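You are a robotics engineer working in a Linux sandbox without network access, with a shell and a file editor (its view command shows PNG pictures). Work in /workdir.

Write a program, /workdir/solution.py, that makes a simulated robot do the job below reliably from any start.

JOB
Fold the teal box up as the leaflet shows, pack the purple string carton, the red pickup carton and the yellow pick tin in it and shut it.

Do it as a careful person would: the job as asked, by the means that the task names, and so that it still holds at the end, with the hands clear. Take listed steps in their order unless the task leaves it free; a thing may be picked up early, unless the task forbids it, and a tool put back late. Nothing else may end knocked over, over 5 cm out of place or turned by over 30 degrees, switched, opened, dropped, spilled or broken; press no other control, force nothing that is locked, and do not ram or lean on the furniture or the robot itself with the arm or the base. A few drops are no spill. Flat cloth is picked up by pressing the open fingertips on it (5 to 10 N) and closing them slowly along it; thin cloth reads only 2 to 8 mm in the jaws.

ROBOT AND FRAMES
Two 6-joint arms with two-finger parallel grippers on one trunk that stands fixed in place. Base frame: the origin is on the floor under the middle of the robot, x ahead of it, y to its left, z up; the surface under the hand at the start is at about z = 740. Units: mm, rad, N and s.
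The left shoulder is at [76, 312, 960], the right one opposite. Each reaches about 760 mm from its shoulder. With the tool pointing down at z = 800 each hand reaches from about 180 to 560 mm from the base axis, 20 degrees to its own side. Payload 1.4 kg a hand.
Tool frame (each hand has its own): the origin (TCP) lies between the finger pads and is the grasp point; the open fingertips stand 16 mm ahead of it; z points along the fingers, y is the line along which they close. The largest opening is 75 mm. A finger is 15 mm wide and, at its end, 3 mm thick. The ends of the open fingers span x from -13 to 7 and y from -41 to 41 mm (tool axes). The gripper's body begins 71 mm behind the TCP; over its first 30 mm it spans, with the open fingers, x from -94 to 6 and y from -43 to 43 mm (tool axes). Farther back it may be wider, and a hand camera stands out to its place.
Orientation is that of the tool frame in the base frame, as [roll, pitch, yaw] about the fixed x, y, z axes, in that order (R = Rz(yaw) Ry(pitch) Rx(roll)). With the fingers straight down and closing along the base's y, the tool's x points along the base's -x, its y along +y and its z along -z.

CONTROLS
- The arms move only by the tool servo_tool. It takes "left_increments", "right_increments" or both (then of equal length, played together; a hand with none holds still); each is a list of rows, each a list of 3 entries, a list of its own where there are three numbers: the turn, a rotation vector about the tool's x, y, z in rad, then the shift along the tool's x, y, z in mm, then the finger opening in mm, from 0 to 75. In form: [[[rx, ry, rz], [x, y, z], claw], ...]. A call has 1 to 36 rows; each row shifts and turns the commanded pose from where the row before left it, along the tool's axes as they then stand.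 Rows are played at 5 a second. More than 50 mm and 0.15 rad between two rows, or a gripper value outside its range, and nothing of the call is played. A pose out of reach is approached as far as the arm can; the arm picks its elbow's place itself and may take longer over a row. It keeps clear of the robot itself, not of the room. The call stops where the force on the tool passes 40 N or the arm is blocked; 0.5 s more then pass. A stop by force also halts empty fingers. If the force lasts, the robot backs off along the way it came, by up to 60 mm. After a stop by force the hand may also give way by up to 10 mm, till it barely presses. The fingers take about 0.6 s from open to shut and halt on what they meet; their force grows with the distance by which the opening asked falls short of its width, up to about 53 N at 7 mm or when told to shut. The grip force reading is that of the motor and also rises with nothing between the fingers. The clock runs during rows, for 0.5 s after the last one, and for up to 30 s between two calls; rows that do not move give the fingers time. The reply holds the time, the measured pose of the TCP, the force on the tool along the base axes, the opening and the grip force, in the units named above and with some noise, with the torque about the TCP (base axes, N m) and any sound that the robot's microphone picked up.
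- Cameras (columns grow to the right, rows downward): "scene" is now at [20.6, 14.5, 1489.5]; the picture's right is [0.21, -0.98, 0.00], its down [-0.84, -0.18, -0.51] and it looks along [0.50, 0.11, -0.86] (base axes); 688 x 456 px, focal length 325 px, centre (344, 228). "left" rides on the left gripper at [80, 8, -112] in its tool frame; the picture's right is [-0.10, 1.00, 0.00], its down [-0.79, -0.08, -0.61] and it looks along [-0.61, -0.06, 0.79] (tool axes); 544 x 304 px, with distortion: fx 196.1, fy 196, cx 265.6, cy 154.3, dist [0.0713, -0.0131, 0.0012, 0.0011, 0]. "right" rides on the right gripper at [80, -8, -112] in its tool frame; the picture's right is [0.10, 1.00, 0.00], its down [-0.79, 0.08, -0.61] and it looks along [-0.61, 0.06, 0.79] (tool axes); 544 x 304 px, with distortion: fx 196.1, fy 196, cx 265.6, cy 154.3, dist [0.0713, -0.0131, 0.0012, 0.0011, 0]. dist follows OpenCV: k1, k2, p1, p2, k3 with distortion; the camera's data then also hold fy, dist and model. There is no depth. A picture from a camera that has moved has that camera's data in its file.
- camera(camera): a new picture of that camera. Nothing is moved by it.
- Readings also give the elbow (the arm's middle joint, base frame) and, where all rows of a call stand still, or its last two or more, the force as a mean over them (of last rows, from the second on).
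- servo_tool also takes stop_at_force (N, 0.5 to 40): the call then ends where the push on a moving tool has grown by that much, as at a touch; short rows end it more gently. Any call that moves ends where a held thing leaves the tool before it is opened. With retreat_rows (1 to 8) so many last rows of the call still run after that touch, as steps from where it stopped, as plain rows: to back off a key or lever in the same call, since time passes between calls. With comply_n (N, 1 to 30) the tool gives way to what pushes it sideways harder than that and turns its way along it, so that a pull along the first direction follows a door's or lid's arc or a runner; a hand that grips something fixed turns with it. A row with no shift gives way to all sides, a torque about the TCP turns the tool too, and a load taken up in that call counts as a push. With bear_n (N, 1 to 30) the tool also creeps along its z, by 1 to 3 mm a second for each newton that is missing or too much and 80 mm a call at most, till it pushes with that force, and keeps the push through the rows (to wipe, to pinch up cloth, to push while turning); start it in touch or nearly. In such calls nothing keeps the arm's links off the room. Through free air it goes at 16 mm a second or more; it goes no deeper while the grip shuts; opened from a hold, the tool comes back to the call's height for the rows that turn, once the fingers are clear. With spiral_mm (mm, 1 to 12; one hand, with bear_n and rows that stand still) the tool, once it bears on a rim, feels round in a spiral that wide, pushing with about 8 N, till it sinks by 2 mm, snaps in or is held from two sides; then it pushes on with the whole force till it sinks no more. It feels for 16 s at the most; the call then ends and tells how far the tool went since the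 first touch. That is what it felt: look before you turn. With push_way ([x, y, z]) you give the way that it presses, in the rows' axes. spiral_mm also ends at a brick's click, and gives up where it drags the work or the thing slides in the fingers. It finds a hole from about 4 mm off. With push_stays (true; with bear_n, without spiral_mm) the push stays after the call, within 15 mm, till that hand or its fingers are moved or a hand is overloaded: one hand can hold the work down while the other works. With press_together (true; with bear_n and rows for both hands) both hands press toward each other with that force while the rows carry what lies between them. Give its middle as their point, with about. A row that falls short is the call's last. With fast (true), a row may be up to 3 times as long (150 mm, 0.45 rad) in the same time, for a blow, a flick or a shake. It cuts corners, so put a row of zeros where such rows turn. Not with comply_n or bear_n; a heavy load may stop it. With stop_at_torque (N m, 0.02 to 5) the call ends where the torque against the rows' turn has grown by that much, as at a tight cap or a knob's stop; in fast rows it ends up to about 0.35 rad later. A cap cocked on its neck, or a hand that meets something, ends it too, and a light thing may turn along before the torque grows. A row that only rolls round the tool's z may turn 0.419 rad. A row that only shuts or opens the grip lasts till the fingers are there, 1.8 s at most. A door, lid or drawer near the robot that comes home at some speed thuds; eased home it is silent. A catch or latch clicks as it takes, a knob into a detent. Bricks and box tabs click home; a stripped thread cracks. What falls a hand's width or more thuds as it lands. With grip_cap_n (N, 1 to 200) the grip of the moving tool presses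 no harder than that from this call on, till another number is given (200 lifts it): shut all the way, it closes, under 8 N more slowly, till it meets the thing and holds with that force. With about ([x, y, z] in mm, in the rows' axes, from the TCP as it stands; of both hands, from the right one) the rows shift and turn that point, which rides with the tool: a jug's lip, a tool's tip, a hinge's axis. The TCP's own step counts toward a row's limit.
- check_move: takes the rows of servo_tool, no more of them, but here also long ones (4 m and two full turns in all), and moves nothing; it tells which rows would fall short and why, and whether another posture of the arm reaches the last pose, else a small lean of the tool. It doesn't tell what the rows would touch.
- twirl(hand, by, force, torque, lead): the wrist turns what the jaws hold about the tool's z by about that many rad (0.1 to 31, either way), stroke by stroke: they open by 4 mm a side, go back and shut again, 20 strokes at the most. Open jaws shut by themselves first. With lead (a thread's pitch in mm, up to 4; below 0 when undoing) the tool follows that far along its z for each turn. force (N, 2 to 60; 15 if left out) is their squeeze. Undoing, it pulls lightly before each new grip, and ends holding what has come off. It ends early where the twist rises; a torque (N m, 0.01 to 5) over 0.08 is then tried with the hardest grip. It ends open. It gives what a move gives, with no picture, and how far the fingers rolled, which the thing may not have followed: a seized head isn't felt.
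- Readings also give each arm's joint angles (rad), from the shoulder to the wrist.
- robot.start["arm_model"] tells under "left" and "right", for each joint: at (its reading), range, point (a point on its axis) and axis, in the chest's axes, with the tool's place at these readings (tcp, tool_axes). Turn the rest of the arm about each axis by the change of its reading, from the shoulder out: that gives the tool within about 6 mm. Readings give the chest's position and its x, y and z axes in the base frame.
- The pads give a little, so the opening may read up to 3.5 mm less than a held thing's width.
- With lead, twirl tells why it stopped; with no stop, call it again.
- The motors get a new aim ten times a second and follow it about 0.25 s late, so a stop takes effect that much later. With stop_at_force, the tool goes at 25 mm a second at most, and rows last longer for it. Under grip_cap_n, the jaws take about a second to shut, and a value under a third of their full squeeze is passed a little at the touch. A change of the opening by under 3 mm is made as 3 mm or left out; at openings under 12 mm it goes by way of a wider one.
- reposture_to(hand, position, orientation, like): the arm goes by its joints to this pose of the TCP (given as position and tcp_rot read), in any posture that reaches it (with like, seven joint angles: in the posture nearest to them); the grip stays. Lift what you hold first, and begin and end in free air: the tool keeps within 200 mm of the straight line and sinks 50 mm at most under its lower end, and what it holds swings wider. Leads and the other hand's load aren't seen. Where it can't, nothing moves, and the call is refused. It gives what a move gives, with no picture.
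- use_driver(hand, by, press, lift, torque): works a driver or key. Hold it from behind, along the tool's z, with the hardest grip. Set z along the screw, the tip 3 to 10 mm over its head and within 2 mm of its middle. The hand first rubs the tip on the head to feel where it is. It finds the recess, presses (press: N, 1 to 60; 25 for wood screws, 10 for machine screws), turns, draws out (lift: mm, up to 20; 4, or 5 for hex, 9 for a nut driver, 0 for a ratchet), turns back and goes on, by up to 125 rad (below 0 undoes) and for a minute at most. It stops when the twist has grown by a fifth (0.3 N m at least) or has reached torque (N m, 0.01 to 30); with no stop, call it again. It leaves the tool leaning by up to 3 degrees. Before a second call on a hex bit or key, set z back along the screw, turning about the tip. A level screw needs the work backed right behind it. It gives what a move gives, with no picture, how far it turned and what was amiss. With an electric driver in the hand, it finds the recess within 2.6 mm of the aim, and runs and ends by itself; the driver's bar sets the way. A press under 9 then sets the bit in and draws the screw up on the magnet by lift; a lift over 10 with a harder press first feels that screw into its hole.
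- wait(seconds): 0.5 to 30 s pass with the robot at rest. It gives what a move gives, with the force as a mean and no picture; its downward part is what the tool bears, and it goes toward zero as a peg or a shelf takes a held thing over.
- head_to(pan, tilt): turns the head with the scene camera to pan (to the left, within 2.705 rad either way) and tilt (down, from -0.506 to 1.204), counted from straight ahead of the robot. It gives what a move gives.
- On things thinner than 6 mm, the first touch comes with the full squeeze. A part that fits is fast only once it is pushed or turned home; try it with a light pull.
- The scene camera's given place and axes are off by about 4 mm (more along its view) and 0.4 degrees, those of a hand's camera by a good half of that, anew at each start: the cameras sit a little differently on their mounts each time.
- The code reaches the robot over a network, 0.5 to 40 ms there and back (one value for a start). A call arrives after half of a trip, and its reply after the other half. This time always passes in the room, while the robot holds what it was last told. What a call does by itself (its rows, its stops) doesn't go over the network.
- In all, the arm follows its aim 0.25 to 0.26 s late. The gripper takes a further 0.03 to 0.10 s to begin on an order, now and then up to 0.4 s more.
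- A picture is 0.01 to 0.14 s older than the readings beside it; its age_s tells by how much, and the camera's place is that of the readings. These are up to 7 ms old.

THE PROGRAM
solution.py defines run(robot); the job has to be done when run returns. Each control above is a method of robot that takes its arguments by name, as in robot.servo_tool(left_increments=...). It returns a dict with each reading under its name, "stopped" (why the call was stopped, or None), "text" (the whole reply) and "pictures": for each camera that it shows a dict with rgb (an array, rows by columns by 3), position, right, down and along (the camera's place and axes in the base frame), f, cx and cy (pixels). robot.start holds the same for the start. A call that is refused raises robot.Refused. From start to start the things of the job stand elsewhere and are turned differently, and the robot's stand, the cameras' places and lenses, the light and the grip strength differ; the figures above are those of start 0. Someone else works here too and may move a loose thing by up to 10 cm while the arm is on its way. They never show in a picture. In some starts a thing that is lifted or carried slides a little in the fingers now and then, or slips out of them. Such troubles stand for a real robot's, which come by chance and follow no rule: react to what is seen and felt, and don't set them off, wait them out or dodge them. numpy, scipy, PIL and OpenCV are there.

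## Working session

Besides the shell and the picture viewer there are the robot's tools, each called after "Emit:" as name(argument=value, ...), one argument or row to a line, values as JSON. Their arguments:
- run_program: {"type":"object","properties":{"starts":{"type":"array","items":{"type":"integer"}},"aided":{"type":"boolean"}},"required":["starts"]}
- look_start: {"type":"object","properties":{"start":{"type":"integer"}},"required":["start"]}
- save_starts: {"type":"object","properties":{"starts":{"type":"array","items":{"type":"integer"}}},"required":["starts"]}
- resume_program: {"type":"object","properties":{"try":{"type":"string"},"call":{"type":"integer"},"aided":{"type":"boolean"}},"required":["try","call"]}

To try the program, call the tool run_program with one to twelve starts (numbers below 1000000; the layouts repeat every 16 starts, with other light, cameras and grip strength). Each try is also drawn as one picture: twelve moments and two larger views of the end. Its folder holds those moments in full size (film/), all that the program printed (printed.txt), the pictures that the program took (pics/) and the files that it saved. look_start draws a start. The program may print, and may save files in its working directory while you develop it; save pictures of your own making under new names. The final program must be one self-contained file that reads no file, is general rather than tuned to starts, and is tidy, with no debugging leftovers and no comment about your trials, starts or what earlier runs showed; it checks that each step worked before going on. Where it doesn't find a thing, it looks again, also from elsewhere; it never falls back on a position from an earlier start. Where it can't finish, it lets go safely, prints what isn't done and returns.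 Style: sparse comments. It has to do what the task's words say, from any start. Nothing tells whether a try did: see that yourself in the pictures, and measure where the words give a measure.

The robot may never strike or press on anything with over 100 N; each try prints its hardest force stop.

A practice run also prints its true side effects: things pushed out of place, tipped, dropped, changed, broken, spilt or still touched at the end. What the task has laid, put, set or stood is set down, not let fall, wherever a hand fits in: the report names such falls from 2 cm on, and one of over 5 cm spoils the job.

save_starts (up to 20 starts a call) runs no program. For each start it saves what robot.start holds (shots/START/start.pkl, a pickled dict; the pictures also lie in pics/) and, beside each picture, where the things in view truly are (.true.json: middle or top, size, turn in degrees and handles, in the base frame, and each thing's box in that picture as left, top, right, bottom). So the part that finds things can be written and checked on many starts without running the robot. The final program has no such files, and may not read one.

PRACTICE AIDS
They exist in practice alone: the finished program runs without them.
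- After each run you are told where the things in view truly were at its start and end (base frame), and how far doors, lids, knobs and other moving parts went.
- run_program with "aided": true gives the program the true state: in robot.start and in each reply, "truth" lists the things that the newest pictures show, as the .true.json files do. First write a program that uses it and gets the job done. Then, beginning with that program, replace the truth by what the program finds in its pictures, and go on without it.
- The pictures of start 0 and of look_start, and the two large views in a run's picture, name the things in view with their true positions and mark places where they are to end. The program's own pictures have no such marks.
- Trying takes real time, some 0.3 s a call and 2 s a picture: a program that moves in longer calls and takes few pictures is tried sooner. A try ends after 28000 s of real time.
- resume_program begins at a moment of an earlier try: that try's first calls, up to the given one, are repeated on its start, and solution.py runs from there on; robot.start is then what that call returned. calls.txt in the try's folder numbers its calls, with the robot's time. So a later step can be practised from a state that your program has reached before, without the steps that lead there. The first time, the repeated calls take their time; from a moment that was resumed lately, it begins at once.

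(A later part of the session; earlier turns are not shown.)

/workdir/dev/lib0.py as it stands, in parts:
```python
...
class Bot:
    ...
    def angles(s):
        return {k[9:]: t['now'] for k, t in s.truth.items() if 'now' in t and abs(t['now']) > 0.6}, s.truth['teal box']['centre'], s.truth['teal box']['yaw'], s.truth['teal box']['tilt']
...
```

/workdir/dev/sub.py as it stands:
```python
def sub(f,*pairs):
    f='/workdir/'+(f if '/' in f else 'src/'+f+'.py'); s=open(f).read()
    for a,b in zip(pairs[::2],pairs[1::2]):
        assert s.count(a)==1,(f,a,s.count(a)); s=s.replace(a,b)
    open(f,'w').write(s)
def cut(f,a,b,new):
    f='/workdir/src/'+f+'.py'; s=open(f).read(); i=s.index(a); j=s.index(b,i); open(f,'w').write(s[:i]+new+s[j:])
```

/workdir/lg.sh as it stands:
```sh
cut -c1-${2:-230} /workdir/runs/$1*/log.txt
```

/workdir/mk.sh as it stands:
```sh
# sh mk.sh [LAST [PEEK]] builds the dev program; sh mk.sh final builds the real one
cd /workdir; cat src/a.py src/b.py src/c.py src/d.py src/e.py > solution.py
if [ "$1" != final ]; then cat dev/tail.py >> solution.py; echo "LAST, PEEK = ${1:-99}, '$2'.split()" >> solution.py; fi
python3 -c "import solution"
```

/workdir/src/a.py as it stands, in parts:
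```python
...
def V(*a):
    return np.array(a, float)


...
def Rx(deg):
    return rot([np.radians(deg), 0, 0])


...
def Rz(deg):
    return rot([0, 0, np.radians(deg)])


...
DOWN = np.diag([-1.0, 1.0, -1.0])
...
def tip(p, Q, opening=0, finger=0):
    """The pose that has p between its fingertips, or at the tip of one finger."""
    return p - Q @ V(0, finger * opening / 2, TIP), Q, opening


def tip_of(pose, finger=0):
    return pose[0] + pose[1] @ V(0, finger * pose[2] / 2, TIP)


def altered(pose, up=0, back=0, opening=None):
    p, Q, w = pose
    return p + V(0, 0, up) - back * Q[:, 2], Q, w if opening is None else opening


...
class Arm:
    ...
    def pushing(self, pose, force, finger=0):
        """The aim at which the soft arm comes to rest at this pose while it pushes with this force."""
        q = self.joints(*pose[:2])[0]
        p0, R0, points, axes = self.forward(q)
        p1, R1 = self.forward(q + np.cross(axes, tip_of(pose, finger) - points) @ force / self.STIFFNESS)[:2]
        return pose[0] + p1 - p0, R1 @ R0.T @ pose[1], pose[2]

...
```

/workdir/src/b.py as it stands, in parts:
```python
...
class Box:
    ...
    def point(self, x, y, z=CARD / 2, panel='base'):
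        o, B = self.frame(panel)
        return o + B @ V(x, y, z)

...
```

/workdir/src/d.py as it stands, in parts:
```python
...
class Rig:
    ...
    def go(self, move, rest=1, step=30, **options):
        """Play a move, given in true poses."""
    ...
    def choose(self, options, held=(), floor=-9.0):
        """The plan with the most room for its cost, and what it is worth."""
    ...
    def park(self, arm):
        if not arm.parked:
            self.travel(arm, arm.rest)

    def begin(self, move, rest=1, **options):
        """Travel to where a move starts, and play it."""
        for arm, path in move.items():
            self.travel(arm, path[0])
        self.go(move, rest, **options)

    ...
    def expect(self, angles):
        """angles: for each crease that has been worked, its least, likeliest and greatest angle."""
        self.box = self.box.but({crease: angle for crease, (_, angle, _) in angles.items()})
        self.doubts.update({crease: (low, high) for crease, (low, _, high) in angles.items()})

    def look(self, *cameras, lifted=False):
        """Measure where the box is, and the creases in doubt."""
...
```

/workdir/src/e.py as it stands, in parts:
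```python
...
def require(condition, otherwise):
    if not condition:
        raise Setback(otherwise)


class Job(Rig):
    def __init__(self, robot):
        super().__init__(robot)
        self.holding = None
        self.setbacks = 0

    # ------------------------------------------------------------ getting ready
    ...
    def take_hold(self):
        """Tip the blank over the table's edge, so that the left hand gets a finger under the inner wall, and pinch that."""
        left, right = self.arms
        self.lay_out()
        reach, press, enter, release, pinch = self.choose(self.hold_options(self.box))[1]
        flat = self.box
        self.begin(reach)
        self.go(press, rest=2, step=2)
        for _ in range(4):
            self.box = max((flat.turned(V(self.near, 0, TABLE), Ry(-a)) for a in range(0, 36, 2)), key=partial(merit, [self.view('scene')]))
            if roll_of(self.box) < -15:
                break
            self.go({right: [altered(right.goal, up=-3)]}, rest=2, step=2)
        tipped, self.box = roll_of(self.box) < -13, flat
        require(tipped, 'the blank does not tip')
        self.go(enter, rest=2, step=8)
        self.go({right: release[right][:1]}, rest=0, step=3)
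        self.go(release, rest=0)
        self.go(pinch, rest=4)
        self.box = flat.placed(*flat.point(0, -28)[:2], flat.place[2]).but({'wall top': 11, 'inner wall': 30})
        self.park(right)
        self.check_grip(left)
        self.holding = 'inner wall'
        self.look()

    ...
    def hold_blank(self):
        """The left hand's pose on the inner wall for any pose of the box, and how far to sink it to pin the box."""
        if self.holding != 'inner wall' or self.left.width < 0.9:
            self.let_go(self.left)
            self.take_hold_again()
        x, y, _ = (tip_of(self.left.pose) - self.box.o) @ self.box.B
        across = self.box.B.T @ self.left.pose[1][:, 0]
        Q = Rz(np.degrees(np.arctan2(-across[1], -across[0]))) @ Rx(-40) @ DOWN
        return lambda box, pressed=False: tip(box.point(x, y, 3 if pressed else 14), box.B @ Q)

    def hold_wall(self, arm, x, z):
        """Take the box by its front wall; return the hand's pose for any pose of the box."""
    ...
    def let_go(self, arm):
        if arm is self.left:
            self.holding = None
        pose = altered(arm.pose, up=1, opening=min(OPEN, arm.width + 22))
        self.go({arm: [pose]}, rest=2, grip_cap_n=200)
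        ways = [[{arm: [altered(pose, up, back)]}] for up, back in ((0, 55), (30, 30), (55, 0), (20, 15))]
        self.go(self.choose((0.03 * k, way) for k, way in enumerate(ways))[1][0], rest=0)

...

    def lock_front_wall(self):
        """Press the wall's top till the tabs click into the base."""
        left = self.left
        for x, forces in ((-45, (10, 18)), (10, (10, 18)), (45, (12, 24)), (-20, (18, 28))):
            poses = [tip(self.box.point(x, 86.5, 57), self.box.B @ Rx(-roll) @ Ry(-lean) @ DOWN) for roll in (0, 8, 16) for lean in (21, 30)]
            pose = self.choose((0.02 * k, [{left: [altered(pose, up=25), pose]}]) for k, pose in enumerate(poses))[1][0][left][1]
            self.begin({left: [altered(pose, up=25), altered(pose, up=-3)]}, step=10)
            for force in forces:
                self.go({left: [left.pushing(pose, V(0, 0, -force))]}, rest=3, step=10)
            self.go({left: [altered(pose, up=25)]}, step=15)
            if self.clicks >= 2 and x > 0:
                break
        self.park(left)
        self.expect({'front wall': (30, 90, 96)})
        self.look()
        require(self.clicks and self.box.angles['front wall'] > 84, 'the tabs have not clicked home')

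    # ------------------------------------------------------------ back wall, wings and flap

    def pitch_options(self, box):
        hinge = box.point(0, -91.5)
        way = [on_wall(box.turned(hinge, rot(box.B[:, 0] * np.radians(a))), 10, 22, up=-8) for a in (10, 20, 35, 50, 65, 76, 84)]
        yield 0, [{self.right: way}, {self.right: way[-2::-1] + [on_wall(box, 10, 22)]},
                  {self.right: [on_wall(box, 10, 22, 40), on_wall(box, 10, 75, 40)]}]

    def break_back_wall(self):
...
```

Emit:
resume_program(
  try="071_start0",
  call=157,
  aided=true,
)

```text
start 0: the program ran to its end; ended at 675 s after 128 calls; force stops 0; side effects: none; picture: runs/073_start0/film.png
truly, at the start (base frame, mm): teal box middle [500.0, -110.0, 741.0], turned 166.0 degrees; purple string carton middle [521.0, 194.0, 750.0], turned 102.0 degrees; teal box inside top [500.0, -112.0, 743.0], turned 166.0 degrees; red pickup carton middle [395.0, 247.0, 753.0], turned 86.0 degrees; yellow pick tin middle [615.0, 166.0, 749.0], turned 29.0 degrees; teal box right side middle [376.0, -79.0, 741.0], turned to 0.0 degrees (shut 90.0, open 0.0); teal box right back ear middle [348.0, -193.0, 741.0], turned to 0.0 degrees (shut 90.0, open 0.0); teal box right front ear middle [405.0, 35.0, 741.0], turned to -0.0 degrees (shut 90.0, open 0.0); teal box back wall middle [472.0, -225.0, 741.0], turned to -0.0 degrees (shut 90.0, open 0.0); teal box right lid wing middle [329.0, -310.0, 741.0], turned to 0.0 degrees (shut 90.0, open 0.0); teal box front wall middle [529.0, 4.0, 741.0], turned to -0.0 degrees (shut 90.0, open 0.0); teal box wall top middle [536.0, 33.0, 741.0], turned to -0.0 degrees (shut 90.0, open 0.0); teal box inner wall middle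 [543.0, 62.0, 741.0], turned to -0.0 degrees (shut 90.0, open 0.0); teal box lid middle [444.0, -335.0, 741.0], turned to 0.0 degrees (shut 90.0, open 0.0); teal box left side middle [625.0, -141.0, 741.0], turned to 0.0 degrees (shut 90.0, open 0.0); teal box left back ear middle [596.0, -255.0, 741.0], turned to 0.0 degrees (shut 90.0, open 0.0)
truly, at the end (base frame, mm): teal box middle [347.0, -109.0, 742.0], turned -179.0 degrees; purple string carton middle [521.0, 194.0, 750.0], turned 102.0 degrees; teal box inside top [347.0, -111.0, 743.0], turned -179.0 degrees; yellow pick tin middle [615.0, 166.0, 749.0], turned 29.0 degrees; teal box wall top middle [345.0, -21.0, 796.0], turned to 70.2 degrees (shut 90.0, open 0.0); teal box front wall middle [345.0, -17.0, 768.0], turned to 89.6 degrees (shut 90.0, open 0.0); teal box inner wall middle [345.0, -26.0, 771.0], turned to 105.9 degrees (shut 90.0, open 0.0); teal box right side middle [245.0, -111.0, 768.0], turned to 89.8 degrees (shut 90.0, open 0.0); teal box left front ear middle [417.0, -19.0, 768.0], turned to 89.6 degrees (shut 90.0, open 0.0); teal box right back ear middle [277.0, -200.0, 768.0], turned to 87.3 degrees (shut 90.0, open 0.0); teal box left side middle [448.0, -107.0, 768.0], turned to 90.1 degrees (shut 90.0, open 0.0); teal box back wall middle [350.0, -227.0, 742.0], turned to -0.1 degrees (shut 90.0, open 0.0); teal box left back ear middle [422.0, -203.0, 768.0], turned to 75.4 degrees (shut 90.0, open 0.0); teal box lid flap middle [354.0, -449.0, 742.0], turned to 0.1 degrees (shut 90.0, open 0.0); teal box right lid wing middle [234.0, -346.0, 741.0], turned to -0.0 degrees (shut 90.0, open 0.0); teal box lid middle [352.0, -340.0, 741.0], turned to 0.1 degrees (shut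 90.0, open 0.0)
truly, parts that move: teal box right side turns from 90 (shut) to 0 (open) degrees: 0 at the start, 0 to 90.3 on the way, 89.8 at the end; teal box right back ear turns from 90 (shut) to 0 (open) degrees: 0 at the start, -11.9 to 150.9 on the way, 87.3 at the end; teal box right front ear turns from 90 (shut) to 0 (open) degrees: -0 at the start, -11.7 to 148.9 on the way, 89.6 at the end; teal box back wall turns from 90 (shut) to 0 (open) degrees: -0 at the start, -1.9 to 1.9 on the way, -0.1 at the end; teal box right lid wing turns from 90 (shut) to 0 (open) degrees: 0 at the start, 0 to 0 on the way, -0 at the end; teal box front wall turns from 90 (shut) to 0 (open) degrees: -0 at the start, -0.1 to 90.6 on the way, 89.6 at the end; teal box wall top turns from 90 (shut) to 0 (open) degrees: -0 at the start, -0 to 98.1 on the way, 70.2 at the end; teal box inner wall turns from 90 (shut) to 0 (open) degrees: -0 at the start, -0 to 109.5 on the way, 105.9 at the end
gave up at lock the front wall a pose was out of reach
```

```bash
cd /workdir; sh lg.sh 073 190 | grep -v "begin\| bend " | head -90; grep -E "^===|FAIL|@|lay the" /tmp/mock.txt | cut -c1-190
```

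```text
resume 0.31622776601687386
STEP 10 fold the near front ear in | call 0 clock 377.6 real 0
  spot [ 392. -230.    0.] -> [ 392. -230.    0.] 0.1s
    387 arrange l [ -3.8 172.8  29.7] err [ 3.8 -8.  26. ] F [-2.4  2.6  5.9] w 2.1
  look #0 387s trust 0.88 [ 392.2 -239.2   -1.5] roll -0  | T[[ 392. -241.  742.] -1 tilt 0] fs=89 ns=86 ffe=-17 nfe=-12 fbe=-18 nbe=-12 wt=9 iw=34
  choose arrange worth 0.17 room 0.20
  look #1 411s trust 0.86 [ 391.1 -240.1   -1.5] roll -0 nfe=85 | T[[ 392. -242.  742.] -1 tilt 0] fs=89 ns=87 ffe=-17 nfe=87 fbe=-18 nbe=-12 wt=9 iw=33
STEP 11 fold the far front ear in | call 11 clock 411.4 real 73
  spot [ 392. -230.    0.] -> None 0.0s
    413 arrange l [ -2.6 172.8  29.5] err [ 5.1 -8.1 25.9] F [-3.9  3.2  5.8] w 2.1
  choose arrange worth 0.15 room 0.15
  look #3 436s trust 0.80 [ 394.  -249.2   -2.1] roll -0 ffe=86 | T[[ 394. -251.  742.] -2 tilt 0] fs=86 ns=87 ffe=87 nfe=87 fbe=-18 nbe=-12 wt=9 iw=33
STEP 12 fold the far back ear in | call 20 clock 436.0 real 137
  spot [ 392. -230.    0.] -> None 0.0s
    438 arrange l [ -2.7 172.6  29.4] err [ 4.6 -7.6 25.8] F [0.  2.3 5.9] w 2.1
  choose arrange worth 0.20 room 0.20
  look #5 462s trust 0.69 [ 387.6 -254.9   -6.5] roll -0 fbe=78 | T[[ 387. -257.  742.] -7 tilt 0] fs=80 ns=87 ffe=87 nfe=87 fbe=76 nbe=-12 wt=8 iw=34
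STEP 13 fold the near back ear in | call 29 clock 461.6 real 209
  spot [ 392. -230.    0.] -> None 0.0s
    464 arrange l [  1.2 172.2  29.3] err [ 8.  -7.7 26. ] F [-3.5  2.7  4.8] w 2.1
  choose arrange worth 0.20 room 0.20
  look #7 486s trust 0.74 [ 392.8 -265.1   -7.6] roll -0 nbe=91 | T[[ 392. -267.  742.] -7 tilt 0] fs=80 ns=87 ffe=87 nfe=87 fbe=76 nbe=88 wt=9 iw=33
STEP 14 fold the front wall | call 38 clock 486.1 real 258
  spot [ 392. -230.    0.] -> [ 392. -230.    0.] 0.7s
    493 arrange l [ -0.3 165.3  29.7] err [  8.3 -14.4  26.5] F [ 0.1 -1.4  3.3] w 2.1
  look #9 493s trust 0.76 [ 391.7 -249.    -2.1] roll -0  | T[[ 392. -250.  741.] -2 tilt 0] fs=80 ns=87 ffe=87 nfe=87 fbe=76 nbe=88 wt=9 iw=33
  choose arrange worth -0.01 room -0.01
    499 fold_front_wall r [ 20.9 -43.    2.7] err [15.4  5.2 25.7] F [-1.2 -0.3 12.4] w 0.0
    502 fold_front_wall l [ -1.1 139.1  10.8] err [ 0.2 10.9 -7.7] F [-1.   3.3  1.1] w 17.1
    503 fold_front_wall l [ -1.  139.8  11.8] err [1.2 2.5 6.9] F [-1.2  2.1  2.6] w 2.7
    506 fold_front_wall l [ -3.1 143.7   2.7] err [ 17.  -19.9  37.6] F [-0.2  3.6  9.8] w 2.4
    515 fold_front_wall l [ -2.5 118.6  55.2] err [  0.1  32.4 -21.2] F [-1.6  6.6 -3.3] w 2.1
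    518 fold_front_wall l [ -0.5 130.1  35.9] err [-0.5  2.5 -2.9] F [-1.   0.2 -1.7] w 75.0
    519 fold_front_wall l [  0.6 118.1  41.3] err [ 0.6  4.6 -0.2] F [-2.1  2.2  1.2] w 75.0
    519 fold_front_wall r [ 19.  -41.6   2.9] err [15.5 -5.  26. ] F [-0.5 -1.9 13.2] w 0.0
    522 fold_front_wall l [-3.5 68.3 83.4] err [ 10.6  21.7 -19.7] F [-2.6  7.2 -0.4] w 75.0
    524 fold_front_wall l [-4.4 75.1 70. ] err [  8.5  20.4 -15.9] F [-0.9  5.  -0.5] w 44.1
    525 fold_front_wall l [-6.  70.2 60.8] err [10.9 16.8  5.5] F [2.3 3.3 3.1] w 44.1
    527 fold_front_wall l [-6.8 70.3 47.5] err [15.3  6.2 25.9] F [0.3 5.6 5.8] w 41.4
    528 fold_front_wall l [-7.1 71.7 41.2] err [18.3 -0.6 39.7] F [0.1 5.6 9. ] w 38.1
    530 fold_front_wall l [-7.4 74.3 35.4] err [17.6 -2.  39.8] F [-9.6 15.4 10. ] w 31.5
      ! ['stopped in row 2 (left hand): the held thing left the tool; ']
    532 fold_front_wall l [-7.4 76.3 33.1] err [16.9 -4.5 42.5] F [-5.4 11.4 10.2] w 25.5
      ! ['stopped in row 3 (left hand): the held thing left the tool; ']
    534 fold_front_wall l [-7.  79.9 31. ] err [14.5 -4.5 39.5] F [ 3.4 -3.6 10.2] w 18.6
    536 fold_front_wall l [-6.2 79.5 23.7] err [  9.5 -12.5  31.1] F [ 1.  -0.1  7.6] w 21.9
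    537 fold_front_wall l [-7.1 77.7 13.7] err [ 10.6 -15.   34. ] F [-2.5  3.6  7.3] w 25.5
    538 fold_front_wall l [-7.9 75.8  2.7] err [  9.9 -15.   29.9] F [ 1.6 -1.1  6.4] w 29.7
    540 fold_front_wall l [-6.3 75.7  4.6] err [-1.2  0.1 -3.5] F [-0.5  0.8  0.4] w 30.0
    541 fold_front_wall l [-6.5 79.2  5. ] err [-1.5 -0.5 -3.8] F [-2.5  4.  -0.7] w 23.1
    542 fold_front_wall l [-6.  83.2  4.9] err [-1.1 -0.4 -3.6] F [-7.9 11.1  0. ] w 15.6
    544 fold_front_wall l [-7.  87.5  6.2] err [-2.1  1.2 -2.2] F [ 10.9 -14.6   0.8] w 9.3
    545 fold_front_wall l [-5.7 85.1  8.2] err [-0.8 -1.  -1.1] F [ 2.1 -0.9  0.2] w 30.3
    546 fold_front_wall l [-5.7 84.3 80. ] err [-0.8 -1.6  0.8] F [-1.2  2.7  2.3] w 30.3
    546 fold_front_wall r [ 20.9 -39.5  94.7] err [-1.2  0.5 -5.3] F [-0.5  0.3 -2.3] w 0.0
  look #10 549s trust 0.84 [ 388.6 -247.4   -1. ] roll -0 fw=90 | T[[ 388. -248.  741.] -1 tilt 0] fs=90 ns=90 ffe=90 nfe=90 fbe=76 nbe=88 fw=90 wt=70 iw=108
STEP 15 lock the front wall | call 72 clock 548.9 real 360
  choose lock_front_wall worth 0.16 room 0.20
    556 lock_front_wall l [-46.8  83.9  56.9] err [ 15.  -26.8  46.3] F [-1.2  2.1 10.6] w 0.0
    558 lock_front_wall l [-48.9  84.1  54.8] err [ 27.8 -48.6  78.1] F [-1.8  3.9 19.3] w 0.0
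    561 lock_front_wall l [-47.3  85.5  76.1] err [-2.3 -1.1 -5.9] F [  8.5 -14.1   0.4] w 0.0
  choose lock_front_wall worth 0.14 room 0.20
    565 lock_front_wall l [-11.4 102.6  12.1] err [  1.6 -10.3   7.9] F [-0.6 -0.4  1.4] w 0.0
    568 lock_front_wall l [-15.7 106.3   4. ] err [ 17.4 -29.9  38.5] F [ 0.2 -1.   9.2] w 0.0
    570 lock_front_wall l [ 6.7 87.  72.5] err [-3.2  0.2 -9.6] F [ 0.1 -2.7 -0.7] w 0.0
  choose lock_front_wall worth 0.11 room 0.19
    576 lock_front_wall l [ 26.2 103.9   9.8] err [  8.  -16.7  20.3] F [-1.3  2.5  4.1] w 0.0
    578 lock_front_wall l [ 21.  106.3   1. ] err [ 34.3 -53.3  70.9] F [ 0.9 -1.1 15.7] w 0.0
    582 lock_front_wall l [41.5 87.1 72.3] err [-3.4  0.4 -9.8] F [-0.7  0.4 -1.1] w 0.0
  choose lock_front_wall worth 0.16 room 0.20
    587 lock_front_wall l [-44.4 113.2   3.5] err [  9.9 -20.7  28.9] F [ 0.4 -0.5  7.6] w 0.0
    590 lock_front_wall l [-47.3 114.1   1.1] err [ 28.9 -49.9  66.4] F [-1.7  1.5 18.3] w 0.0
    593 lock_front_wall l [-23.9  86.7  73. ] err [-3.9 -0.  -9.1] F [-7.6 12.4 -0.8] w 0.0
  look #11 598s trust 0.89 [ 378.3 -186.7   -2.4] roll -0 fw=84 | T[[ 378. -189.  741.] -2 tilt 0] fs=90 ns=90 ffe=90 nfe=90 fbe=76 nbe=88 fw=90 wt=70 iw=107
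  SETBACK Setback('the tabs have not clicked home') ['lock_front_wall', 'require'] T[[ 378. -189.  741.] -2 tilt 0] fs=90 ns=90 ffe=90 nfe=90 fbe=76 nbe=88 fw=90 wt=70 iw=107
  RECOVER
  look #12 598s trust 0.89 [ 378.3 -186.9   -2.4] roll -0  | T[[ 378. -189.  741.] -2 tilt 0] fs=90 ns=90 ffe=90 nfe=90 fbe=76 nbe=88 fw=90 wt=70 iw=107
  choose lock_front_wall worth 0.20 room 0.20
    610 lock_front_wall l [-49.   83.1  57.2] err [ 12.5 -21.4  36.8] F [-2.   3.5 10.9] w 0.0
    612 lock_front_wall l [-50.6  82.9  55.8] err [ 25.3 -37.8  62.3] F [ 0.2 -0.2 18.7] w 0.0
    614 lock_front_wall l [-47.8  85.8  73.2] err [-2.8 -0.9 -8.8] F [-0.5  0.3 -0.7] w 0.0
  choose lock_front_wall worth 0.20 room 0.20
    619 lock_front_wall l [-7.6 97.2 21.8] err [ 1.5 -7.5  5.4] F [ 0.6 -0.2  1.1] w 0.0
    621 lock_front_wall l [-16.8 106.2   4.5] err [  8.9 -14.9  18.3] F [-1.1  1.8  5.6] w 0.0
    623 lock_front_wall l [ 5.7 84.7 75. ] err [-4.3 -2.  -7. ] F [ 7.1 -9.3 -1.3] w 0.0
  choose lock_front_wall worth 0.18 room 0.20
    628 lock_front_wall l [ 16.6 105.    6.2] err [ 1.4 -5.8  4.6] F [-2.8  2.7  2. ] w 0.0
    631 lock_front_wall l [ 13.6 104.6   2.9] err [ 30.9 -33.7  51.2] F [-0.9  0.3 13.6] w 0.0
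    634 lock_front_wall l [41.1 85.  73.5] err [-3.8 -1.6 -8.5] F [-0.7  0.5 -1.2] w 0.0
  choose lock_front_wall worth 0.20 room 0.20
=== start 3 edge 200 [ 361. -186.  174.]
2 lay the blank out | 43s cpu 3 | [ 325. -244.    1.] plan_nudge w0.20 r0.20; plan_nudge w0.20 r0.20; [ 355. -246.   -6.]; [ 325. -244.    1.]
=== start 7 edge 250 [412. -72. 179.]
2 lay the blank out | 61s cpu 5 | [369. -90.   1.] [370. -75.   9.]; [376. -89.   5.]; [369. -90.   1.]
=== start 9 edge 300 [497. -84. 176.]
2 lay the blank out | 65s cpu 3 | [ 428. -117.   -1.] [426. -89.  13.]; travel right margin 0.01 trunk 118; begin right margin 0.01 trunk 333; lay_out right margin 0.01 trunk 327; lay_out ri
```

```bash
cd /workdir; python3 - <<'EOF'
import sys; sys.path.insert(0,'dev'); from sub import *
cut('e','    def lock_front_wall(self):','    # ------------------------------------------------------------ back wall','''    def lock_options(self, box):
        left = self.left
        for x in (-10, -40):
            for azimuth in (0, 25, -20):
                Q = box.B @ Rz(azimuth) @ Rx(-60) @ DOWN
                pose = box.point(x, 84.5, 57) - 6 * Q[:, 1], Q, 0
                yield 0.001 * abs(x) + 0.002 * abs(azimuth), [
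                    {left: [altered(pose, up=30), altered(pose, up=4)]},
                    {left: [left.pushing(pose, V(0, 0, -force)) for force in (0, 5, 10, 16, 22)]}]

    def lock_front_wall(self):
        """Press the wall's top with the flank of a finger till the tabs click into the base."""
        left = self.left
        if self.setbacks_here:
            self.hold_wall(left, -10, 8)
            self.let_go(left)
            self.park(left)
            self.look()
        reach, press = self.choose(self.lock_options(self.box))[1]
        self.begin(reach, step=10)
        self.go(press, rest=5, step=8)
        self.go({left: press[left][::-1] + reach[left][::-1]}, step=12)
        self.park(left)
        self.expect({'front wall': (30, 90, 96)})
        self.look()
        require(self.clicks >= 2 and self.box.angles['front wall'] > 80, 'the tabs have not clicked home')

''')
sub('e','''        self.setbacks = 0
''','''        self.setbacks = self.setbacks_here = 0
''','''        for _ in range(4):
            try:
                if trouble:''','''        for self.setbacks_here in range(4):
            try:
                if trouble:''',
'''        x, y, _ = (tip_of(self.left.pose) - self.box.o) @ self.box.B
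''','''        x, y, z = (tip_of(self.left.pose) - self.box.o) @ self.box.B
''','''        return lambda box, pressed=False: tip(box.point(x, y, 3 if pressed else 14), box.B @ Q)
''','''
        def carry(box, pressed=False):
            if pressed:
                return self.left.pushing(tip(box.point(x, y, np.clip(z, 14, 30)), box.B @ Q), V(0, 0, -6))
            return tip(box.point(x, y, 14), box.B @ Q)
        return carry
''',"for any pose of the box, and how far to sink it to pin the box.","for any pose of the box, to carry it or to pin it.")
EOF
sh mk.sh 18 "bend lock_front_wall"
```

```text
(no output)
```

Emit:
resume_program(
  try="073_start0",
  call=20,
  aided=true,
)

```text
start 0: the program ran to its end; ended at 635 s after 255 calls; force stops 0; side effects: order box front is still touched; order box inner is still touched; picture: runs/074_start0/film.png
truly, at the start (base frame, mm): teal box middle [500.0, -110.0, 741.0], turned 166.0 degrees; purple string carton middle [521.0, 194.0, 750.0], turned 102.0 degrees; teal box inside top [500.0, -112.0, 743.0], turned 166.0 degrees; red pickup carton middle [395.0, 247.0, 753.0], turned 86.0 degrees; yellow pick tin middle [615.0, 166.0, 749.0], turned 29.0 degrees; teal box right side middle [376.0, -79.0, 741.0], turned to 0.0 degrees (shut 90.0, open 0.0); teal box right back ear middle [348.0, -193.0, 741.0], turned to 0.0 degrees (shut 90.0, open 0.0); teal box right front ear middle [405.0, 35.0, 741.0], turned to -0.0 degrees (shut 90.0, open 0.0); teal box back wall middle [472.0, -225.0, 741.0], turned to -0.0 degrees (shut 90.0, open 0.0); teal box right lid wing middle [329.0, -310.0, 741.0], turned to 0.0 degrees (shut 90.0, open 0.0); teal box front wall middle [529.0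, 4.0, 741.0], turned to -0.0 degrees (shut 90.0, open 0.0); teal box wall top middle [536.0, 33.0, 741.0], turned to -0.0 degrees (shut 90.0, open 0.0); teal box inner wall middle [543.0, 62.0, 741.0], turned to -0.0 degrees (shut 90.0, open 0.0); teal box lid middle [444.0, -335.0, 741.0], turned to 0.0 degrees (shut 90.0, open 0.0); teal box left side middle [625.0, -141.0, 741.0], turned to 0.0 degrees (shut 90.0, open 0.0); teal box left back ear middle [596.0, -255.0, 741.0], turned to 0.0 degrees (shut 90.0, open 0.0)
truly, at the end (base frame, mm): teal box middle [473.0, -154.0, 741.0], turned 166.0 degrees; teal box inside top [472.0, -155.0, 743.0], turned 166.0 degrees; yellow pick tin middle [615.0, 166.0, 749.0], turned 29.0 degrees; teal box inner wall middle [494.0, -71.0, 768.0], turned to 89.1 degrees (shut 90.0, open 0.0); teal box front wall middle [495.0, -65.0, 768.0], turned to 89.9 degrees (shut 90.0, open 0.0); teal box wall top middle [494.0, -68.0, 794.0], turned to 91.5 degrees (shut 90.0, open 0.0); teal box right side middle [375.0, -129.0, 768.0], turned to 90.3 degrees (shut 90.0, open 0.0); teal box left side middle [571.0, -179.0, 768.0], turned to 89.6 degrees (shut 90.0, open 0.0); teal box right back ear middle [381.0, -223.0, 768.0], turned to 87.3 degrees (shut 90.0, open 0.0); teal box back wall middle [445.0, -262.0, 759.0], turned to 40.1 degrees (shut 90.0, open 0.0); teal box left back ear middle [521.0, -259.0, 768.0], turned to 86.0 degrees (shut 90.0, open 0.0); teal box lid flap middle [411.0, -396.0, 931.0], turned to -1.2 degrees (shut 90.0, open 0.0); teal box right lid wing middle [313.0, -306.0, 848.0], turned to 0.3 degrees (shut 90.0, open 0.0); teal box lid middle [428.0, -333.0, 845.0], turned to 12.8 degrees (shut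 90.0, open 0.0); box leaflet middle [782.0, -86.0, 873.0], turned -85.0 degrees; teal box left lid wing middle [541.0, -363.0, 848.0], turned to 0.8 degrees (shut 90.0, open 0.0)
truly, parts that move: teal box right side turns from 90 (shut) to 0 (open) degrees: 0 at the start, -3.8 to 148.5 on the way, 90.3 at the end; teal box right back ear turns from 90 (shut) to 0 (open) degrees: 0 at the start, -29.9 to 149.2 on the way, 87.3 at the end; teal box right front ear turns from 90 (shut) to 0 (open) degrees: -0 at the start, -29.5 to 149.4 on the way, 89.6 at the end; teal box back wall turns from 90 (shut) to 0 (open) degrees: -0 at the start, -1.6 to 90.5 on the way, 40.1 at the end; teal box right lid wing turns from 90 (shut) to 0 (open) degrees: 0 at the start, 0 to 0.3 on the way, 0.3 at the end; teal box front wall turns from 90 (shut) to 0 (open) degrees: -0 at the start, -0.4 to 90.7 on the way, 89.9 at the end; teal box wall top turns from 90 (shut) to 0 (open) degrees: -0 at the start, -0 to 98.5 on the way, 91.5 at the end; teal box inner wall turns from 90 (shut) to 0 (open) degrees: -0 at the start, -0 to 108.9 on the way, 89.1 at the end
```

```bash
cd /workdir; sh lg.sh 074 170 | grep -v "fold_front_wall [lr]" | head -120
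```

```text
resume 392.1420788438802
STEP 0 find the box | call 0 clock 43.6 real 0
      ! ['right hand out of reach, approached as far as the arm can: row 2 (row 2: the arm is stretched; short by 4.0 mm and 0.0 rad)']
  SETBACK Setback('a pose was out of reach') ['survey', 'park', 'travel', 'go', 'go', 'play'] T[[ 500. -110.  741.] -14 tilt 0] 
  RECOVER
  table 299 [686.  138.4] [ 499.6 -108.6  -14.1] {'pur': array([521. , 195.2, 101.9]), 'red': array([393.3, 248.9,  85.5]), 'yel': array([614.7, 166.9,  33.6])} T[[ 500. 
STEP 1 calibrate the right arm | call 6 clock 51.7 real 9
  look #7 83s trust 0.92 [ 499.8 -108.6  -14.1] roll -0  | T[[ 500. -110.  741.] -14 tilt 0] 
STEP 2 lay the blank out | call 20 clock 83.1 real 42
  choose plan_nudge worth 0.18 room 0.20
  nudge [ 499.8 -108.6  -14.1] -> [443.  -94.5 -13.8] goal [ 423.  -108.6   -0. ]
    90 begin r [164.5 -71.   11.6] err [-2.4 -1.  -0.3] F [-3.1 -1.   1.6] w 0.0
    92 lay_out r [161.  -72.7  -0.2] err [ 3.1 -0.4 14.8] F [-4.5 -2.6  4.7] w 0.0
    93 lay_out r [107.5 -69.4   2.5] err [15.9  2.3 14.6] F [ 8.7  5.6 -1. ] w 0.0
    94 lay_out r [101.4 -69.8   2.1] err [16.6  1.8 14.2] F [3.6 1.5 2.1] w 0.0
    95 lay_out r [100.2 -69.7   2.1] err [16.8  1.4 14.1] F [3.5 0.3 1.9] w 0.0
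    96 lay_out r [155.8 -73.9  45.8] err [-2.5 -3.3 -6.3] F [ 5.1  3.4 -2.5] w 0.0
  look #8 100s trust 0.90 [448.2 -91.5 -15.5] roll -0  | T[[449. -93. 742.] -15 tilt 0] 
  choose plan_nudge worth 0.20 room 0.20
  nudge [448.2 -91.5 -15.5] -> [ 431.3 -124.    -7.6] goal [423.  -91.5  -0. ]
    108 begin r [-121.7  161.    16.8] err [-2.2  1.2  3.2] F [-0.1  0.1  0.7] w 0.0
    110 lay_out r [-122.7  156.5    0.9] err [-0.7  2.4  8.4] F [0.5 3.8 3.7] w 0.0
    112 lay_out r [-141.8  111.8    2.1] err [ 7.  19.3  7.5] F [1.6 5.1 1. ] w 0.0
    112 lay_out r [-146.8   99.5    1.8] err [ 6.  20.2  7.3] F [1.  3.2 1.2] w 0.0
    114 lay_out r [-146.1   98.     2.2] err [ 6.3 20.7  7.6] F [1.4 3.5 0.7] w 0.0
    115 lay_out r [-120.5  150.9   47.8] err [-1.5 -0.4 -4.3] F [-0.3 -1.  -2.3] w 0.0
  look #9 120s trust 0.89 [ 437.9 -124.    -8.1] roll -0  | T[[ 439. -126.  742.] -8 tilt 0] 
  choose plan_nudge worth 0.17 room 0.20
  nudge [ 437.9 -124.    -8.1] -> [ 418.1 -122.    -3.5] goal [ 423. -124.   -0.]
    127 begin r [162.8 110.9  10.4] err [-2.1 -1.1 -1.4] F [-3.5 -2.8  0.5] w 0.0
    129 lay_out r [160.8 108.8  -0.4] err [ 3.8  0.3 16.4] F [-2.1 -1.2  3.9] w 0.0
    131 lay_out r [133.7 120.    0.4] err [14.7  0.7 15.7] F [3.6 2.2 1.8] w 0.0
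    132 lay_out r [128.  122.5   0.9] err [15.3  0.2 16.2] F [7.4 6.1 0.1] w 0.0
    133 lay_out r [127.1 123.1   0.3] err [15.5  0.1 15.6] F [3.9 1.6 1. ] w 0.0
    134 lay_out r [153.8 108.1  42.7] err [-2.5 -3.4 -7.6] F [ 2.5  2.8 -2.6] w 0.0
  look #10 138s trust 0.89 [ 419.2 -120.3   -4.5] roll -0  | T[[ 419. -122.  742.] -4 tilt 0] 
STEP 3 calibrate the right arm | call 47 clock 138.5 real 102
  look #14 163s trust 0.89 [ 419.2 -120.2   -4.5] roll -0  | T[[ 419. -122.  742.] -4 tilt 0] 
STEP 4 calibrate the left arm | call 55 clock 163.2 real 126
  look #23 212s trust 0.89 [ 419.3 -120.3   -4.5] roll -0  | T[[ 419. -122.  742.] -4 tilt 0] 
STEP 5 take hold of the blank | call 74 clock 211.7 real 177
  choose take_hold worth 0.18 room 0.20
    222 begin r [-147.9  -28.7   16.4] err [-2.7  1.4  1.5] F [ 0.4 -0.1  0.7] w 0.0
    222 begin l [ -8.9 202.8 133.4] err [ 1.1  1.5 -0.6] F [-2.5 -0.1 -0.2] w 74.4
    225 take_hold r [-148.7  -28.5   -1.8] err [-1.6  3.   4.9] F [ 0.3 -1.4  5. ] w 0.0
    227 take_hold r [-148.4  -28.5    2. ] err [0.1 3.1 5.5] F [ 0.4 -1.3  3.3] w 0.0
    231 take_hold l [ -8.2 152.6  27.1] err [1.8 3.4 1. ] F [-2.8  1.1  1. ] w 74.4
    234 take_hold r [-150.4  -29.7   13.8] err [-5.1  0.5 -1.1] F [ 0.3 -0.4 -2.1] w 0.0
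    235 take_hold r [-148.4  -28.3   44.1] err [-3.2  1.8 -0.7] F [ 0.3 -0.5 -2.1] w 0.0
    238 take_hold l [ -6.9 142.8  23. ] err [ 2.9 -9.3 20. ] F [-2.   0.9  4.2] w 3.0
  look #26 243s trust 0.83 [ 413.7 -152.5   -5.4] roll -0  | T[[ 413. -154.  742.] -5 tilt 0] wt=12 iw=29
STEP 6 raise the near side | call 87 clock 242.6 real 217
  spot [ 425. -165.    0.] -> None 0.5s
  choose raise_side worth 0.16 room 0.18
    247 raise_side l [ 12.3 171.7  61.2] err [ 9.7 -3.2  7.5] F [-4.1  0.   1.2] w 2.7
  look #27 247s trust 0.73 [ 419.9 -155.    -6.3] roll 11  | T[[ 422. -157.  768.] -6 tilt 11] fs=4 fw=6 wt=11 iw=30
  choose raise_side worth 0.13 room 0.19
    254 begin r [-125.1  -17.8    4.1] err [-2.8  2.1  1.1] F [-0.  -4.5  1.7] w 68.1
    256 raise_side r [-121.3  -21.9    7.4] err [-6.8 -1.8 -4.9] F [-2.1 -0.5 -1.7] w 7.5
  look #28 256s trust 0.74 [ 431.5 -153.8   -4.7] roll 10 ns=26 | T[[ 432. -155.  765.] -5 tilt 10] fs=5 ns=26 fw=8 wt=10 iw=29
    260 raise_side l [-11.2 167.8  -4.6] err [ 5.7 -2.3 13.1] F [2.5 0.6 3.1] w 2.4
    260 raise_side r [-120.2  -23.3  -10.5] err [-4.  -1.9  1.1] F [-2.8 -1.6  0.7] w 6.9
    262 raise_side r [-81.9 -20.9  37.9] err [-0.8 -0.8 14.3] F [-1.  -1.1  5.9] w 6.6
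    266 raise_side r [-121.2  -19.6   89.1] err [-3.9  0.4 -1. ] F [ 0.9  0.2 -3. ] w 60.0
  look #29 266s trust 0.68 [ 420.3 -157.    -5.5] roll -0 ns=62 | T[[ 422. -159.  742.] -5 tilt 0] ns=59 wt=11 iw=35
STEP 7 set the near side upright | call 98 clock 265.6 real 262
  spot [ 365. -165.    0.] -> [ 365. -135.  -10.] 0.8s
    274 arrange l [  3.1 168.2  25.4] err [ 14.6 -13.   19.8] F [ 3.  -0.7  2. ] w 2.7
  look #31 274s trust 0.86 [ 375.1 -142.2   -8.9] roll -0  | T[[ 376. -144.  741.] -9 tilt 0] ns=59 wt=10 iw=36
  choose arrange worth 0.17 room 0.17
    280 begin r [-107.1  -19.    17.2] err [-3.3  1.2  2. ] F [-0.8  0.6  0.9] w 54.0
    282 bend r [-106.3  -18.    17.6] err [-2.4  1.9  2.3] F [-1.2 -0.6  2.9] w 2.1
         T[[ 374. -143.  741.] -9 tilt 0] ns=80 wt=10 iw=36
    286 bend r [-89.7 -17.7  14.1] err [-0.2  2.3 11.5] F [-6.4 -2.1  8.9] w 3.0
         T[[ 377. -144.  742.] -8 tilt 0] ns=146 nfe=-17 nbe=-17 wt=10 iw=36
    301 bend r [-106.4  -19.    94.5] err [-4.8  1.1 -2. ] F [ 1.2 -0.8 -1.5] w 49.8
         T[[ 374. -143.  741.] -9 tilt 0] ns=88 nfe=-14 nbe=-14 wt=9 iw=37
  look #35 301s trust 0.76 [ 373.8 -141.5   -9. ] roll -0 ns=87 nfe=-14 nbe=-12 | T[[ 374. -143.  741.] -9 tilt 0] ns=88 nfe=-14 nbe=-14 wt=9 iw=37
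STEP 8 raise the far side | call 112 clock 301.0 real 337
  spot [ 365. -165.    0.] -> None 0.6s
  choose raise_side worth 0.17 room 0.20
    314 raise_side l [-39.3 161.3  70.3] err [ -4.2 -11.6  10.8] F [-0.8  0.7  3.4] w 2.7
  look #37 314s trust 0.84 [ 351.1 -151.1   -8.4] roll -37  | T[[ 349. -153.  779.] -12 tilt 37] ns=88 nfe=-14 nbe=-14 wt=6 iw=32
  choose raise_side worth 0.16 room 0.20
    323 begin r [118.  -22.    3.8] err [-3.2 -1.9  1. ] F [-2.6 -0.3  2.4] w 63.9
    325 raise_side r [111.3 -21.1  13.2] err [-4.  -1.2  1.9] F [ 3.5 -1.1 -2.1] w 3.9
  look #38 325s trust 0.80 [ 345.6 -150.3   -9.6] roll -36 fs=29 | T[[ 344. -152.  774.] -14 tilt 36] fs=29 ns=88 nfe=-14 nbe=-14 wt=6 iw=32
    329 raise_side l [  9.4 174.3 -37.3] err [13.4 -3.8  6. ] F [-1.7  0.8  5.6] w 2.7
    329 raise_side r [ 95.9 -21.4 -81. ] err [-1.  -4.5  0.2] F [ 3.7  0.1 -1.6] w 2.1
    332 raise_side r [ 91.8 -23.8  16.9] err [ 1.8 -3.6  5.1] F [-0.8 -1.3  4.1] w 2.1
    335 raise_side r [111.6 -20.5  82.7] err [-5.3 -0.3 -7.6] F [ 0.8  1.3 -1.6] w 60.3
  look #39 335s trust 0.77 [ 374.2 -152.8  -11.1] roll -0 fs=67 | T[[ 374. -155.  743.] -11 tilt 1] fs=66 ns=88 nfe=-14 nbe=-14 wt=10 iw=36
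STEP 9 set the far side upright | call 124 clock 334.9 real 403
  spot [ 390. -185.    0.] -> None 0.2s
    337 arrange l [  2.8 174.7  26.2] err [14.5 -9.1 22.4] F [-2.9  0.8  5.1] w 2.7
  choose arrange worth 0.19 room 0.19
    340 begin r [101.1 -20.   15.9] err [-2.8 -0.   0.5] F [ 0.6 -0.7  1.7] w 54.3
    341 bend r [104.6 -19.8  14.4] err [ 0.6  0.1 -1. ] F [1.9 0.5 0.2] w 2.1
         T[[ 378. -153.  742.] -12 tilt 0] fs=81 ns=87 nfe=-14 nbe=-14 wt=10 iw=37
    345 bend r [ 92.6 -21.6  10.7] err [ 3.2 -1.4  8. ] F [2.1 0.6 9.1] w 3.3
         T[[ 378. -153.  741.] -13 tilt 0] fs=146 ns=87 ffe=-18 nfe=-14 fbe=-18 nbe=-14 wt=10 iw=37
    360 bend r [ 97.7 -20.6  89.3] err [-3.6 -0.4 -7.3] F [ 0.2  0.2 -1.3] w 49.8
         T[[ 377. -153.  742.] -13 tilt 0] fs=89 ns=87 ffe=-20 nfe=-14 fbe=-20 nbe=-14 wt=10 iw=37
  look #44 360s trust 0.86 [ 376.8 -151.   -12.6] roll -0 fs=89 ffe=-21 fbe=-21 | T[[ 377. -153.  742.] -13 tilt 0] fs=89 ns=87 ffe=-20 nfe=-14 fbe=-20 nbe=-14 wt=10 iw=3
STEP 10 fold the near front ear in | call 136 clock 360.3 real 454
  spot [ 392. -230.    0.] -> [ 392. -230.    0.] 0.5s
    372 arrange l [  9.8 169.7  24.3] err [ 22.7 -17.4  26.3] F [ 3.4 -1.3  2.2] w 2.7
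  look #46 372s trust 0.89 [ 410.5 -232.2    0.7] roll -0  | T[[ 410. -234.  742.] 1 tilt 0] fs=89 ns=87 ffe=-20 nfe=-14 fbe=-20 nbe=-14 wt=9 iw=36
  choose arrange worth 0.11 room 0.17
    378 begin r [-111.5  123.1   39.2] err [-1.3  1.7  2.6] F [-0.4  0.5  1.4] w 54.9
    379 bend r [-99.  122.5  38.1] err [-2.7  1.1  0.7] F [-2.3  0.2 -0.2] w 2.1
         T[[ 407. -234.  742.] 0 tilt 0] fs=89 ns=87 ffe=-20 nfe=12 fbe=-20 nbe=-14 wt=9 iw=37
    386 bend r [-87.9  56.9  38.6] err [-1.4 -1.7  0.6] F [-1.4 -1.8  2.5] w 2.1
         T[[ 407. -234.  743.] 1 tilt 1] fs=89 ns=88 ffe=-20 nfe=149 fbe=-20 nbe=-14 wt=9 iw=37 bw=-2
    395 bend r [-83.2  88.2  79.9] err [-3.5  0.2 -2.7] F [ 0.6  0.2 -1.4] w 40.2
         T[[ 407. -234.  742.] 1 tilt 0] fs=89 ns=87 ffe=-20 nfe=87 fbe=-20 nbe=-14 wt=9 iw=37
  look #50 395s trust 0.81 [ 407.4 -232.4    0.7] roll -0 nfe=85 | T[[ 407. -234.  742.] 1 tilt 0] fs=89 ns=87 ffe=-20 nfe=87 fbe=-20 nbe=-14 wt=9 iw=37
STEP 11 fold the far front ear in | call 150 clock 395.4 real 524
  spot [ 392. -230.    0.] -> [ 392. -230.    0.] 0.1s
    404 arrange l [ 10.3 166.7  24.5] err [ 24.  -19.6  27.2] F [ 3.2 -1.8  2.1] w 2.7
```

```bash
cd /workdir; tail -1 runs/074_start0/calls.txt; awk '/^STEP 11/{f=1} f' runs/074_start0/log.txt | grep -v "fold_front_wall [lr]\|begin\| bend r" | cut -c1-175
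```

```text
275 635.0 s camera
STEP 11 fold the far front ear in | call 150 clock 395.4 real 524
  spot [ 392. -230.    0.] -> [ 392. -230.    0.] 0.1s
    404 arrange l [ 10.3 166.7  24.5] err [ 24.  -19.6  27.2] F [ 3.2 -1.8  2.1] w 2.7
  look #52 404s trust 0.88 [ 410.8 -235.8    0.7] roll -0  | T[[ 411. -237.  742.] 1 tilt 0] fs=89 ns=87 ffe=-20 nfe=87 fbe=-20 nbe=-14 wt=9 iw=36
  choose arrange worth 0.12 room 0.15
         T[[ 410. -237.  741.] 1 tilt 0] fs=86 ns=87 ffe=11 nfe=87 fbe=-20 nbe=-14 wt=9 iw=36
         T[[ 428. -240.  741.] 10 tilt 0] fs=84 ns=87 ffe=127 nfe=87 fbe=-20 nbe=-14 wt=10 iw=38
         T[[ 417. -240.  742.] 8 tilt 0] fs=80 ns=87 ffe=75 nfe=87 fbe=-20 nbe=-14 wt=9 iw=38
  look #56 428s trust 0.68 [ 417.7 -238.7    7.4] roll -0 ffe=75 | T[[ 417. -240.  742.] 8 tilt 0] fs=80 ns=87 ffe=75 nfe=87 fbe=-20 nbe=-14 wt=9 iw=38
STEP 12 fold the far back ear in | call 164 clock 427.8 real 592
  spot [ 392. -230.    0.] -> [ 392. -230.    0.] 0.1s
    435 arrange l [ -6.  171.6  24.9] err [  7.4 -16.7  25.4] F [-0.3 -1.   3.2] w 2.1
  look #58 435s trust 0.79 [ 393.8 -232.5    0.8] roll -0  | T[[ 393. -234.  742.] 1 tilt 0] fs=80 ns=87 ffe=75 nfe=87 fbe=-20 nbe=-14 wt=9 iw=38
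  choose arrange worth 0.20 room 0.20
         T[[ 393. -234.  742.] 1 tilt 0] fs=87 ns=87 ffe=75 nfe=87 fbe=12 nbe=-14 wt=9 iw=38
         T[[ 391. -234.  743.] 0 tilt 1] fs=85 ns=87 ffe=75 nfe=87 fbe=143 nbe=-14 wt=9 iw=38
         T[[ 391. -234.  742.] 0 tilt 0] fs=85 ns=87 ffe=75 nfe=87 fbe=84 nbe=-14 wt=9 iw=38
  look #62 458s trust 0.71 [ 390.8 -231.4    0.2] roll -0 fbe=85 | T[[ 391. -234.  742.] 0 tilt 0] fs=85 ns=87 ffe=75 nfe=87 fbe=84 nbe=-14 wt=9 iw=38
STEP 13 fold the near back ear in | call 178 clock 458.4 real 655
  spot [ 392. -230.    0.] -> None 0.0s
    460 arrange l [ -6.  172.3  24.9] err [  6.5 -14.8  25.8] F [0.  0.2 5.2] w 2.1
  choose arrange worth 0.20 room 0.20
         T[[ 387. -234.  742.] 0 tilt 0] fs=85 ns=88 ffe=75 nfe=87 fbe=84 nbe=12 wt=9 iw=38
         T[[ 387. -234.  742.] 0 tilt 0] fs=85 ns=88 ffe=75 nfe=87 fbe=84 nbe=149 wt=9 iw=39
         T[[ 387. -234.  742.] 0 tilt 0] fs=85 ns=87 ffe=75 nfe=87 fbe=84 nbe=87 wt=9 iw=39
  look #67 483s trust 0.72 [ 387.9 -232.7   -0.5] roll -0 nbe=91 | T[[ 387. -234.  742.] 0 tilt 0] fs=85 ns=87 ffe=75 nfe=87 fbe=84 nbe=87 wt=9 iw=39
STEP 14 fold the front wall | call 190 clock 482.8 real 701
  spot [ 392. -230.    0.] -> None 0.4s
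    486 arrange l [ -7.4 172.4  24.4] err [  7.1 -14.5  25.5] F [-0.8  0.5  5.4] w 2.1
  choose arrange worth 0.13 room 0.13
      ! ['stopped in row 3 (left hand): the held thing left the tool; ']
      ! ['stopped in row 3 (left hand): the held thing left the tool; ']
  look #69 542s trust 0.87 [ 385.3 -229.4    0.7] roll -0 fw=90 | T[[ 385. -231.  741.] 1 tilt 0] fs=90 ns=90 ffe=90 nfe=90 fbe=84 nbe=87 fw=90 wt=80 iw=100
STEP 15 lock the front wall | call 222 clock 542.2 real 794
  choose lock_front_wall worth 0.19 room 0.20
      ! ['heard: click, click']
    554 lock_front_wall l [-18.8  65.5  44.1] err [ 28.6 -62.3 114.7] F [-0.4  1.5 20.4] w 0.0
         T[[ 385. -231.  741.] 1 tilt 0] fs=90 ns=90 ffe=90 nfe=90 fbe=84 nbe=87 fw=90 wt=94 iw=85
    559 lock_front_wall l [-14.2  66.5  78.7] err [-4.1 -1.2 -5.6] F [ 0.5 -0.9 -1. ] w 0.0
         T[[ 385. -230.  741.] 1 tilt 0] fs=90 ns=90 ffe=90 nfe=90 fbe=84 nbe=87 fw=90 wt=94 iw=85
  look #72 565s trust 0.86 [ 385.  -229.4    0.8] roll -0 fw=89 | T[[ 385. -230.  741.] 1 tilt 0] fs=90 ns=90 ffe=90 nfe=90 fbe=84 nbe=87 fw=90 wt=94 iw=85
STEP 16 bend the back wall | call 230 clock 564.6 real 819
    573 hold_wall r [13.2 88.1 19.8] err [ 3.  -0.1 -1.4] F [-0.2 -0.4  0.6] w 8.7
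  spot [ 440. -160.  -15.] -> [ 440. -130.  -15.] 0.1s
    576 arrange r [13.6 87.3 18.6] err [ 3.4 -0.9  3.4] F [-1.8 -1.9  1.8] w 8.7
  look #73 576s trust 0.87 [ 439.9 -130.5  -15.2] roll -0  | T[[ 439. -133.  741.] -15 tilt 0] fs=90 ns=90 ffe=90 nfe=90 fbe=83 nbe=87 fw=90 wt=94 iw=86
  choose arrange worth 0.20 room 0.20
    581 break_back_wall r [ 13.9 -91.7 184.8] err [4.  1.1 9.5] F [ 1.7 -0.1  6.3] w 8.7
    590 break_back_wall r [13.6 88.1 20.8] err [ 3.4 -0.2 -1.3] F [-1.  -1.8  0.8] w 8.7
    591 break_back_wall r [11.5 86.1 68.3] err [ 1.4 -2.  -6.8] F [-0.6 -1.  -3.1] w 39.6
  look #74 596s trust 0.87 [ 439.1 -130.5  -15.8] roll -0 bw=29 | T[[ 439. -132.  741.] -16 tilt 0] fs=90 ns=90 ffe=90 nfe=90 fbe=85 nbe=87 fw=90 wt=91 iw=88 bw=30
STEP 17 raise the back wall | call 241 clock 595.9 real 864
    605 hold_wall l [-27.1  85.6  16.5] err [-2.2 -2.5 -0.5] F [ 0.6 -0.2 -0.2] w 8.7
  spot [ 445. -160.  -15.] -> [ 465. -160.  -15.] 0.1s
    607 arrange l [-26.   87.3  16.1] err [-1.  -0.8  5.1] F [-4.6  2.7  2. ] w 8.7
  look #75 607s trust 0.81 [ 467.4 -159.7  -14.9] roll -0  | T[[ 467. -161.  742.] -15 tilt 0] fs=90 ns=90 ffe=90 nfe=90 fbe=85 nbe=87 fw=90 wt=92 iw=89 bw=30
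  choose arrange worth 0.19 room 0.20
    616 raise_back_wall r [-27.6 -96.4 110.6] err [ 2.2 -2.2 -4.8] F [-0.2 -2.1 -2.7] w 0.0
    620 raise_back_wall r [-29.8 -21.3 157.7] err [ 0.  -6.8 -8. ] F [-7.5 -4.8 -0.8] w 0.0
    631 raise_back_wall r [ -30.2 -309.9  191.4] err [-0.3  2.7 -2.6] F [-1.3  3.1  0.6] w 0.0
  look #76 635s trust 0.83 [ 473.1 -152.9  -14.2] roll -0 bw=40 lid=13 | T[[ 473. -154.  741.] -14 tilt 0] fs=90 ns=90 ffe=90 nfe=90 fbe=86 nbe=87 fw=90 wt=92 iw=89 bw=40 lid=
END 18 | call 255 clock 635.0 T[[ 473. -154.  741.] -14 tilt 0] fs=90 ns=90 ffe=90 nfe=90 fbe=86 nbe=87 fw=90 wt=92 iw=89 bw=40 lid=13
```

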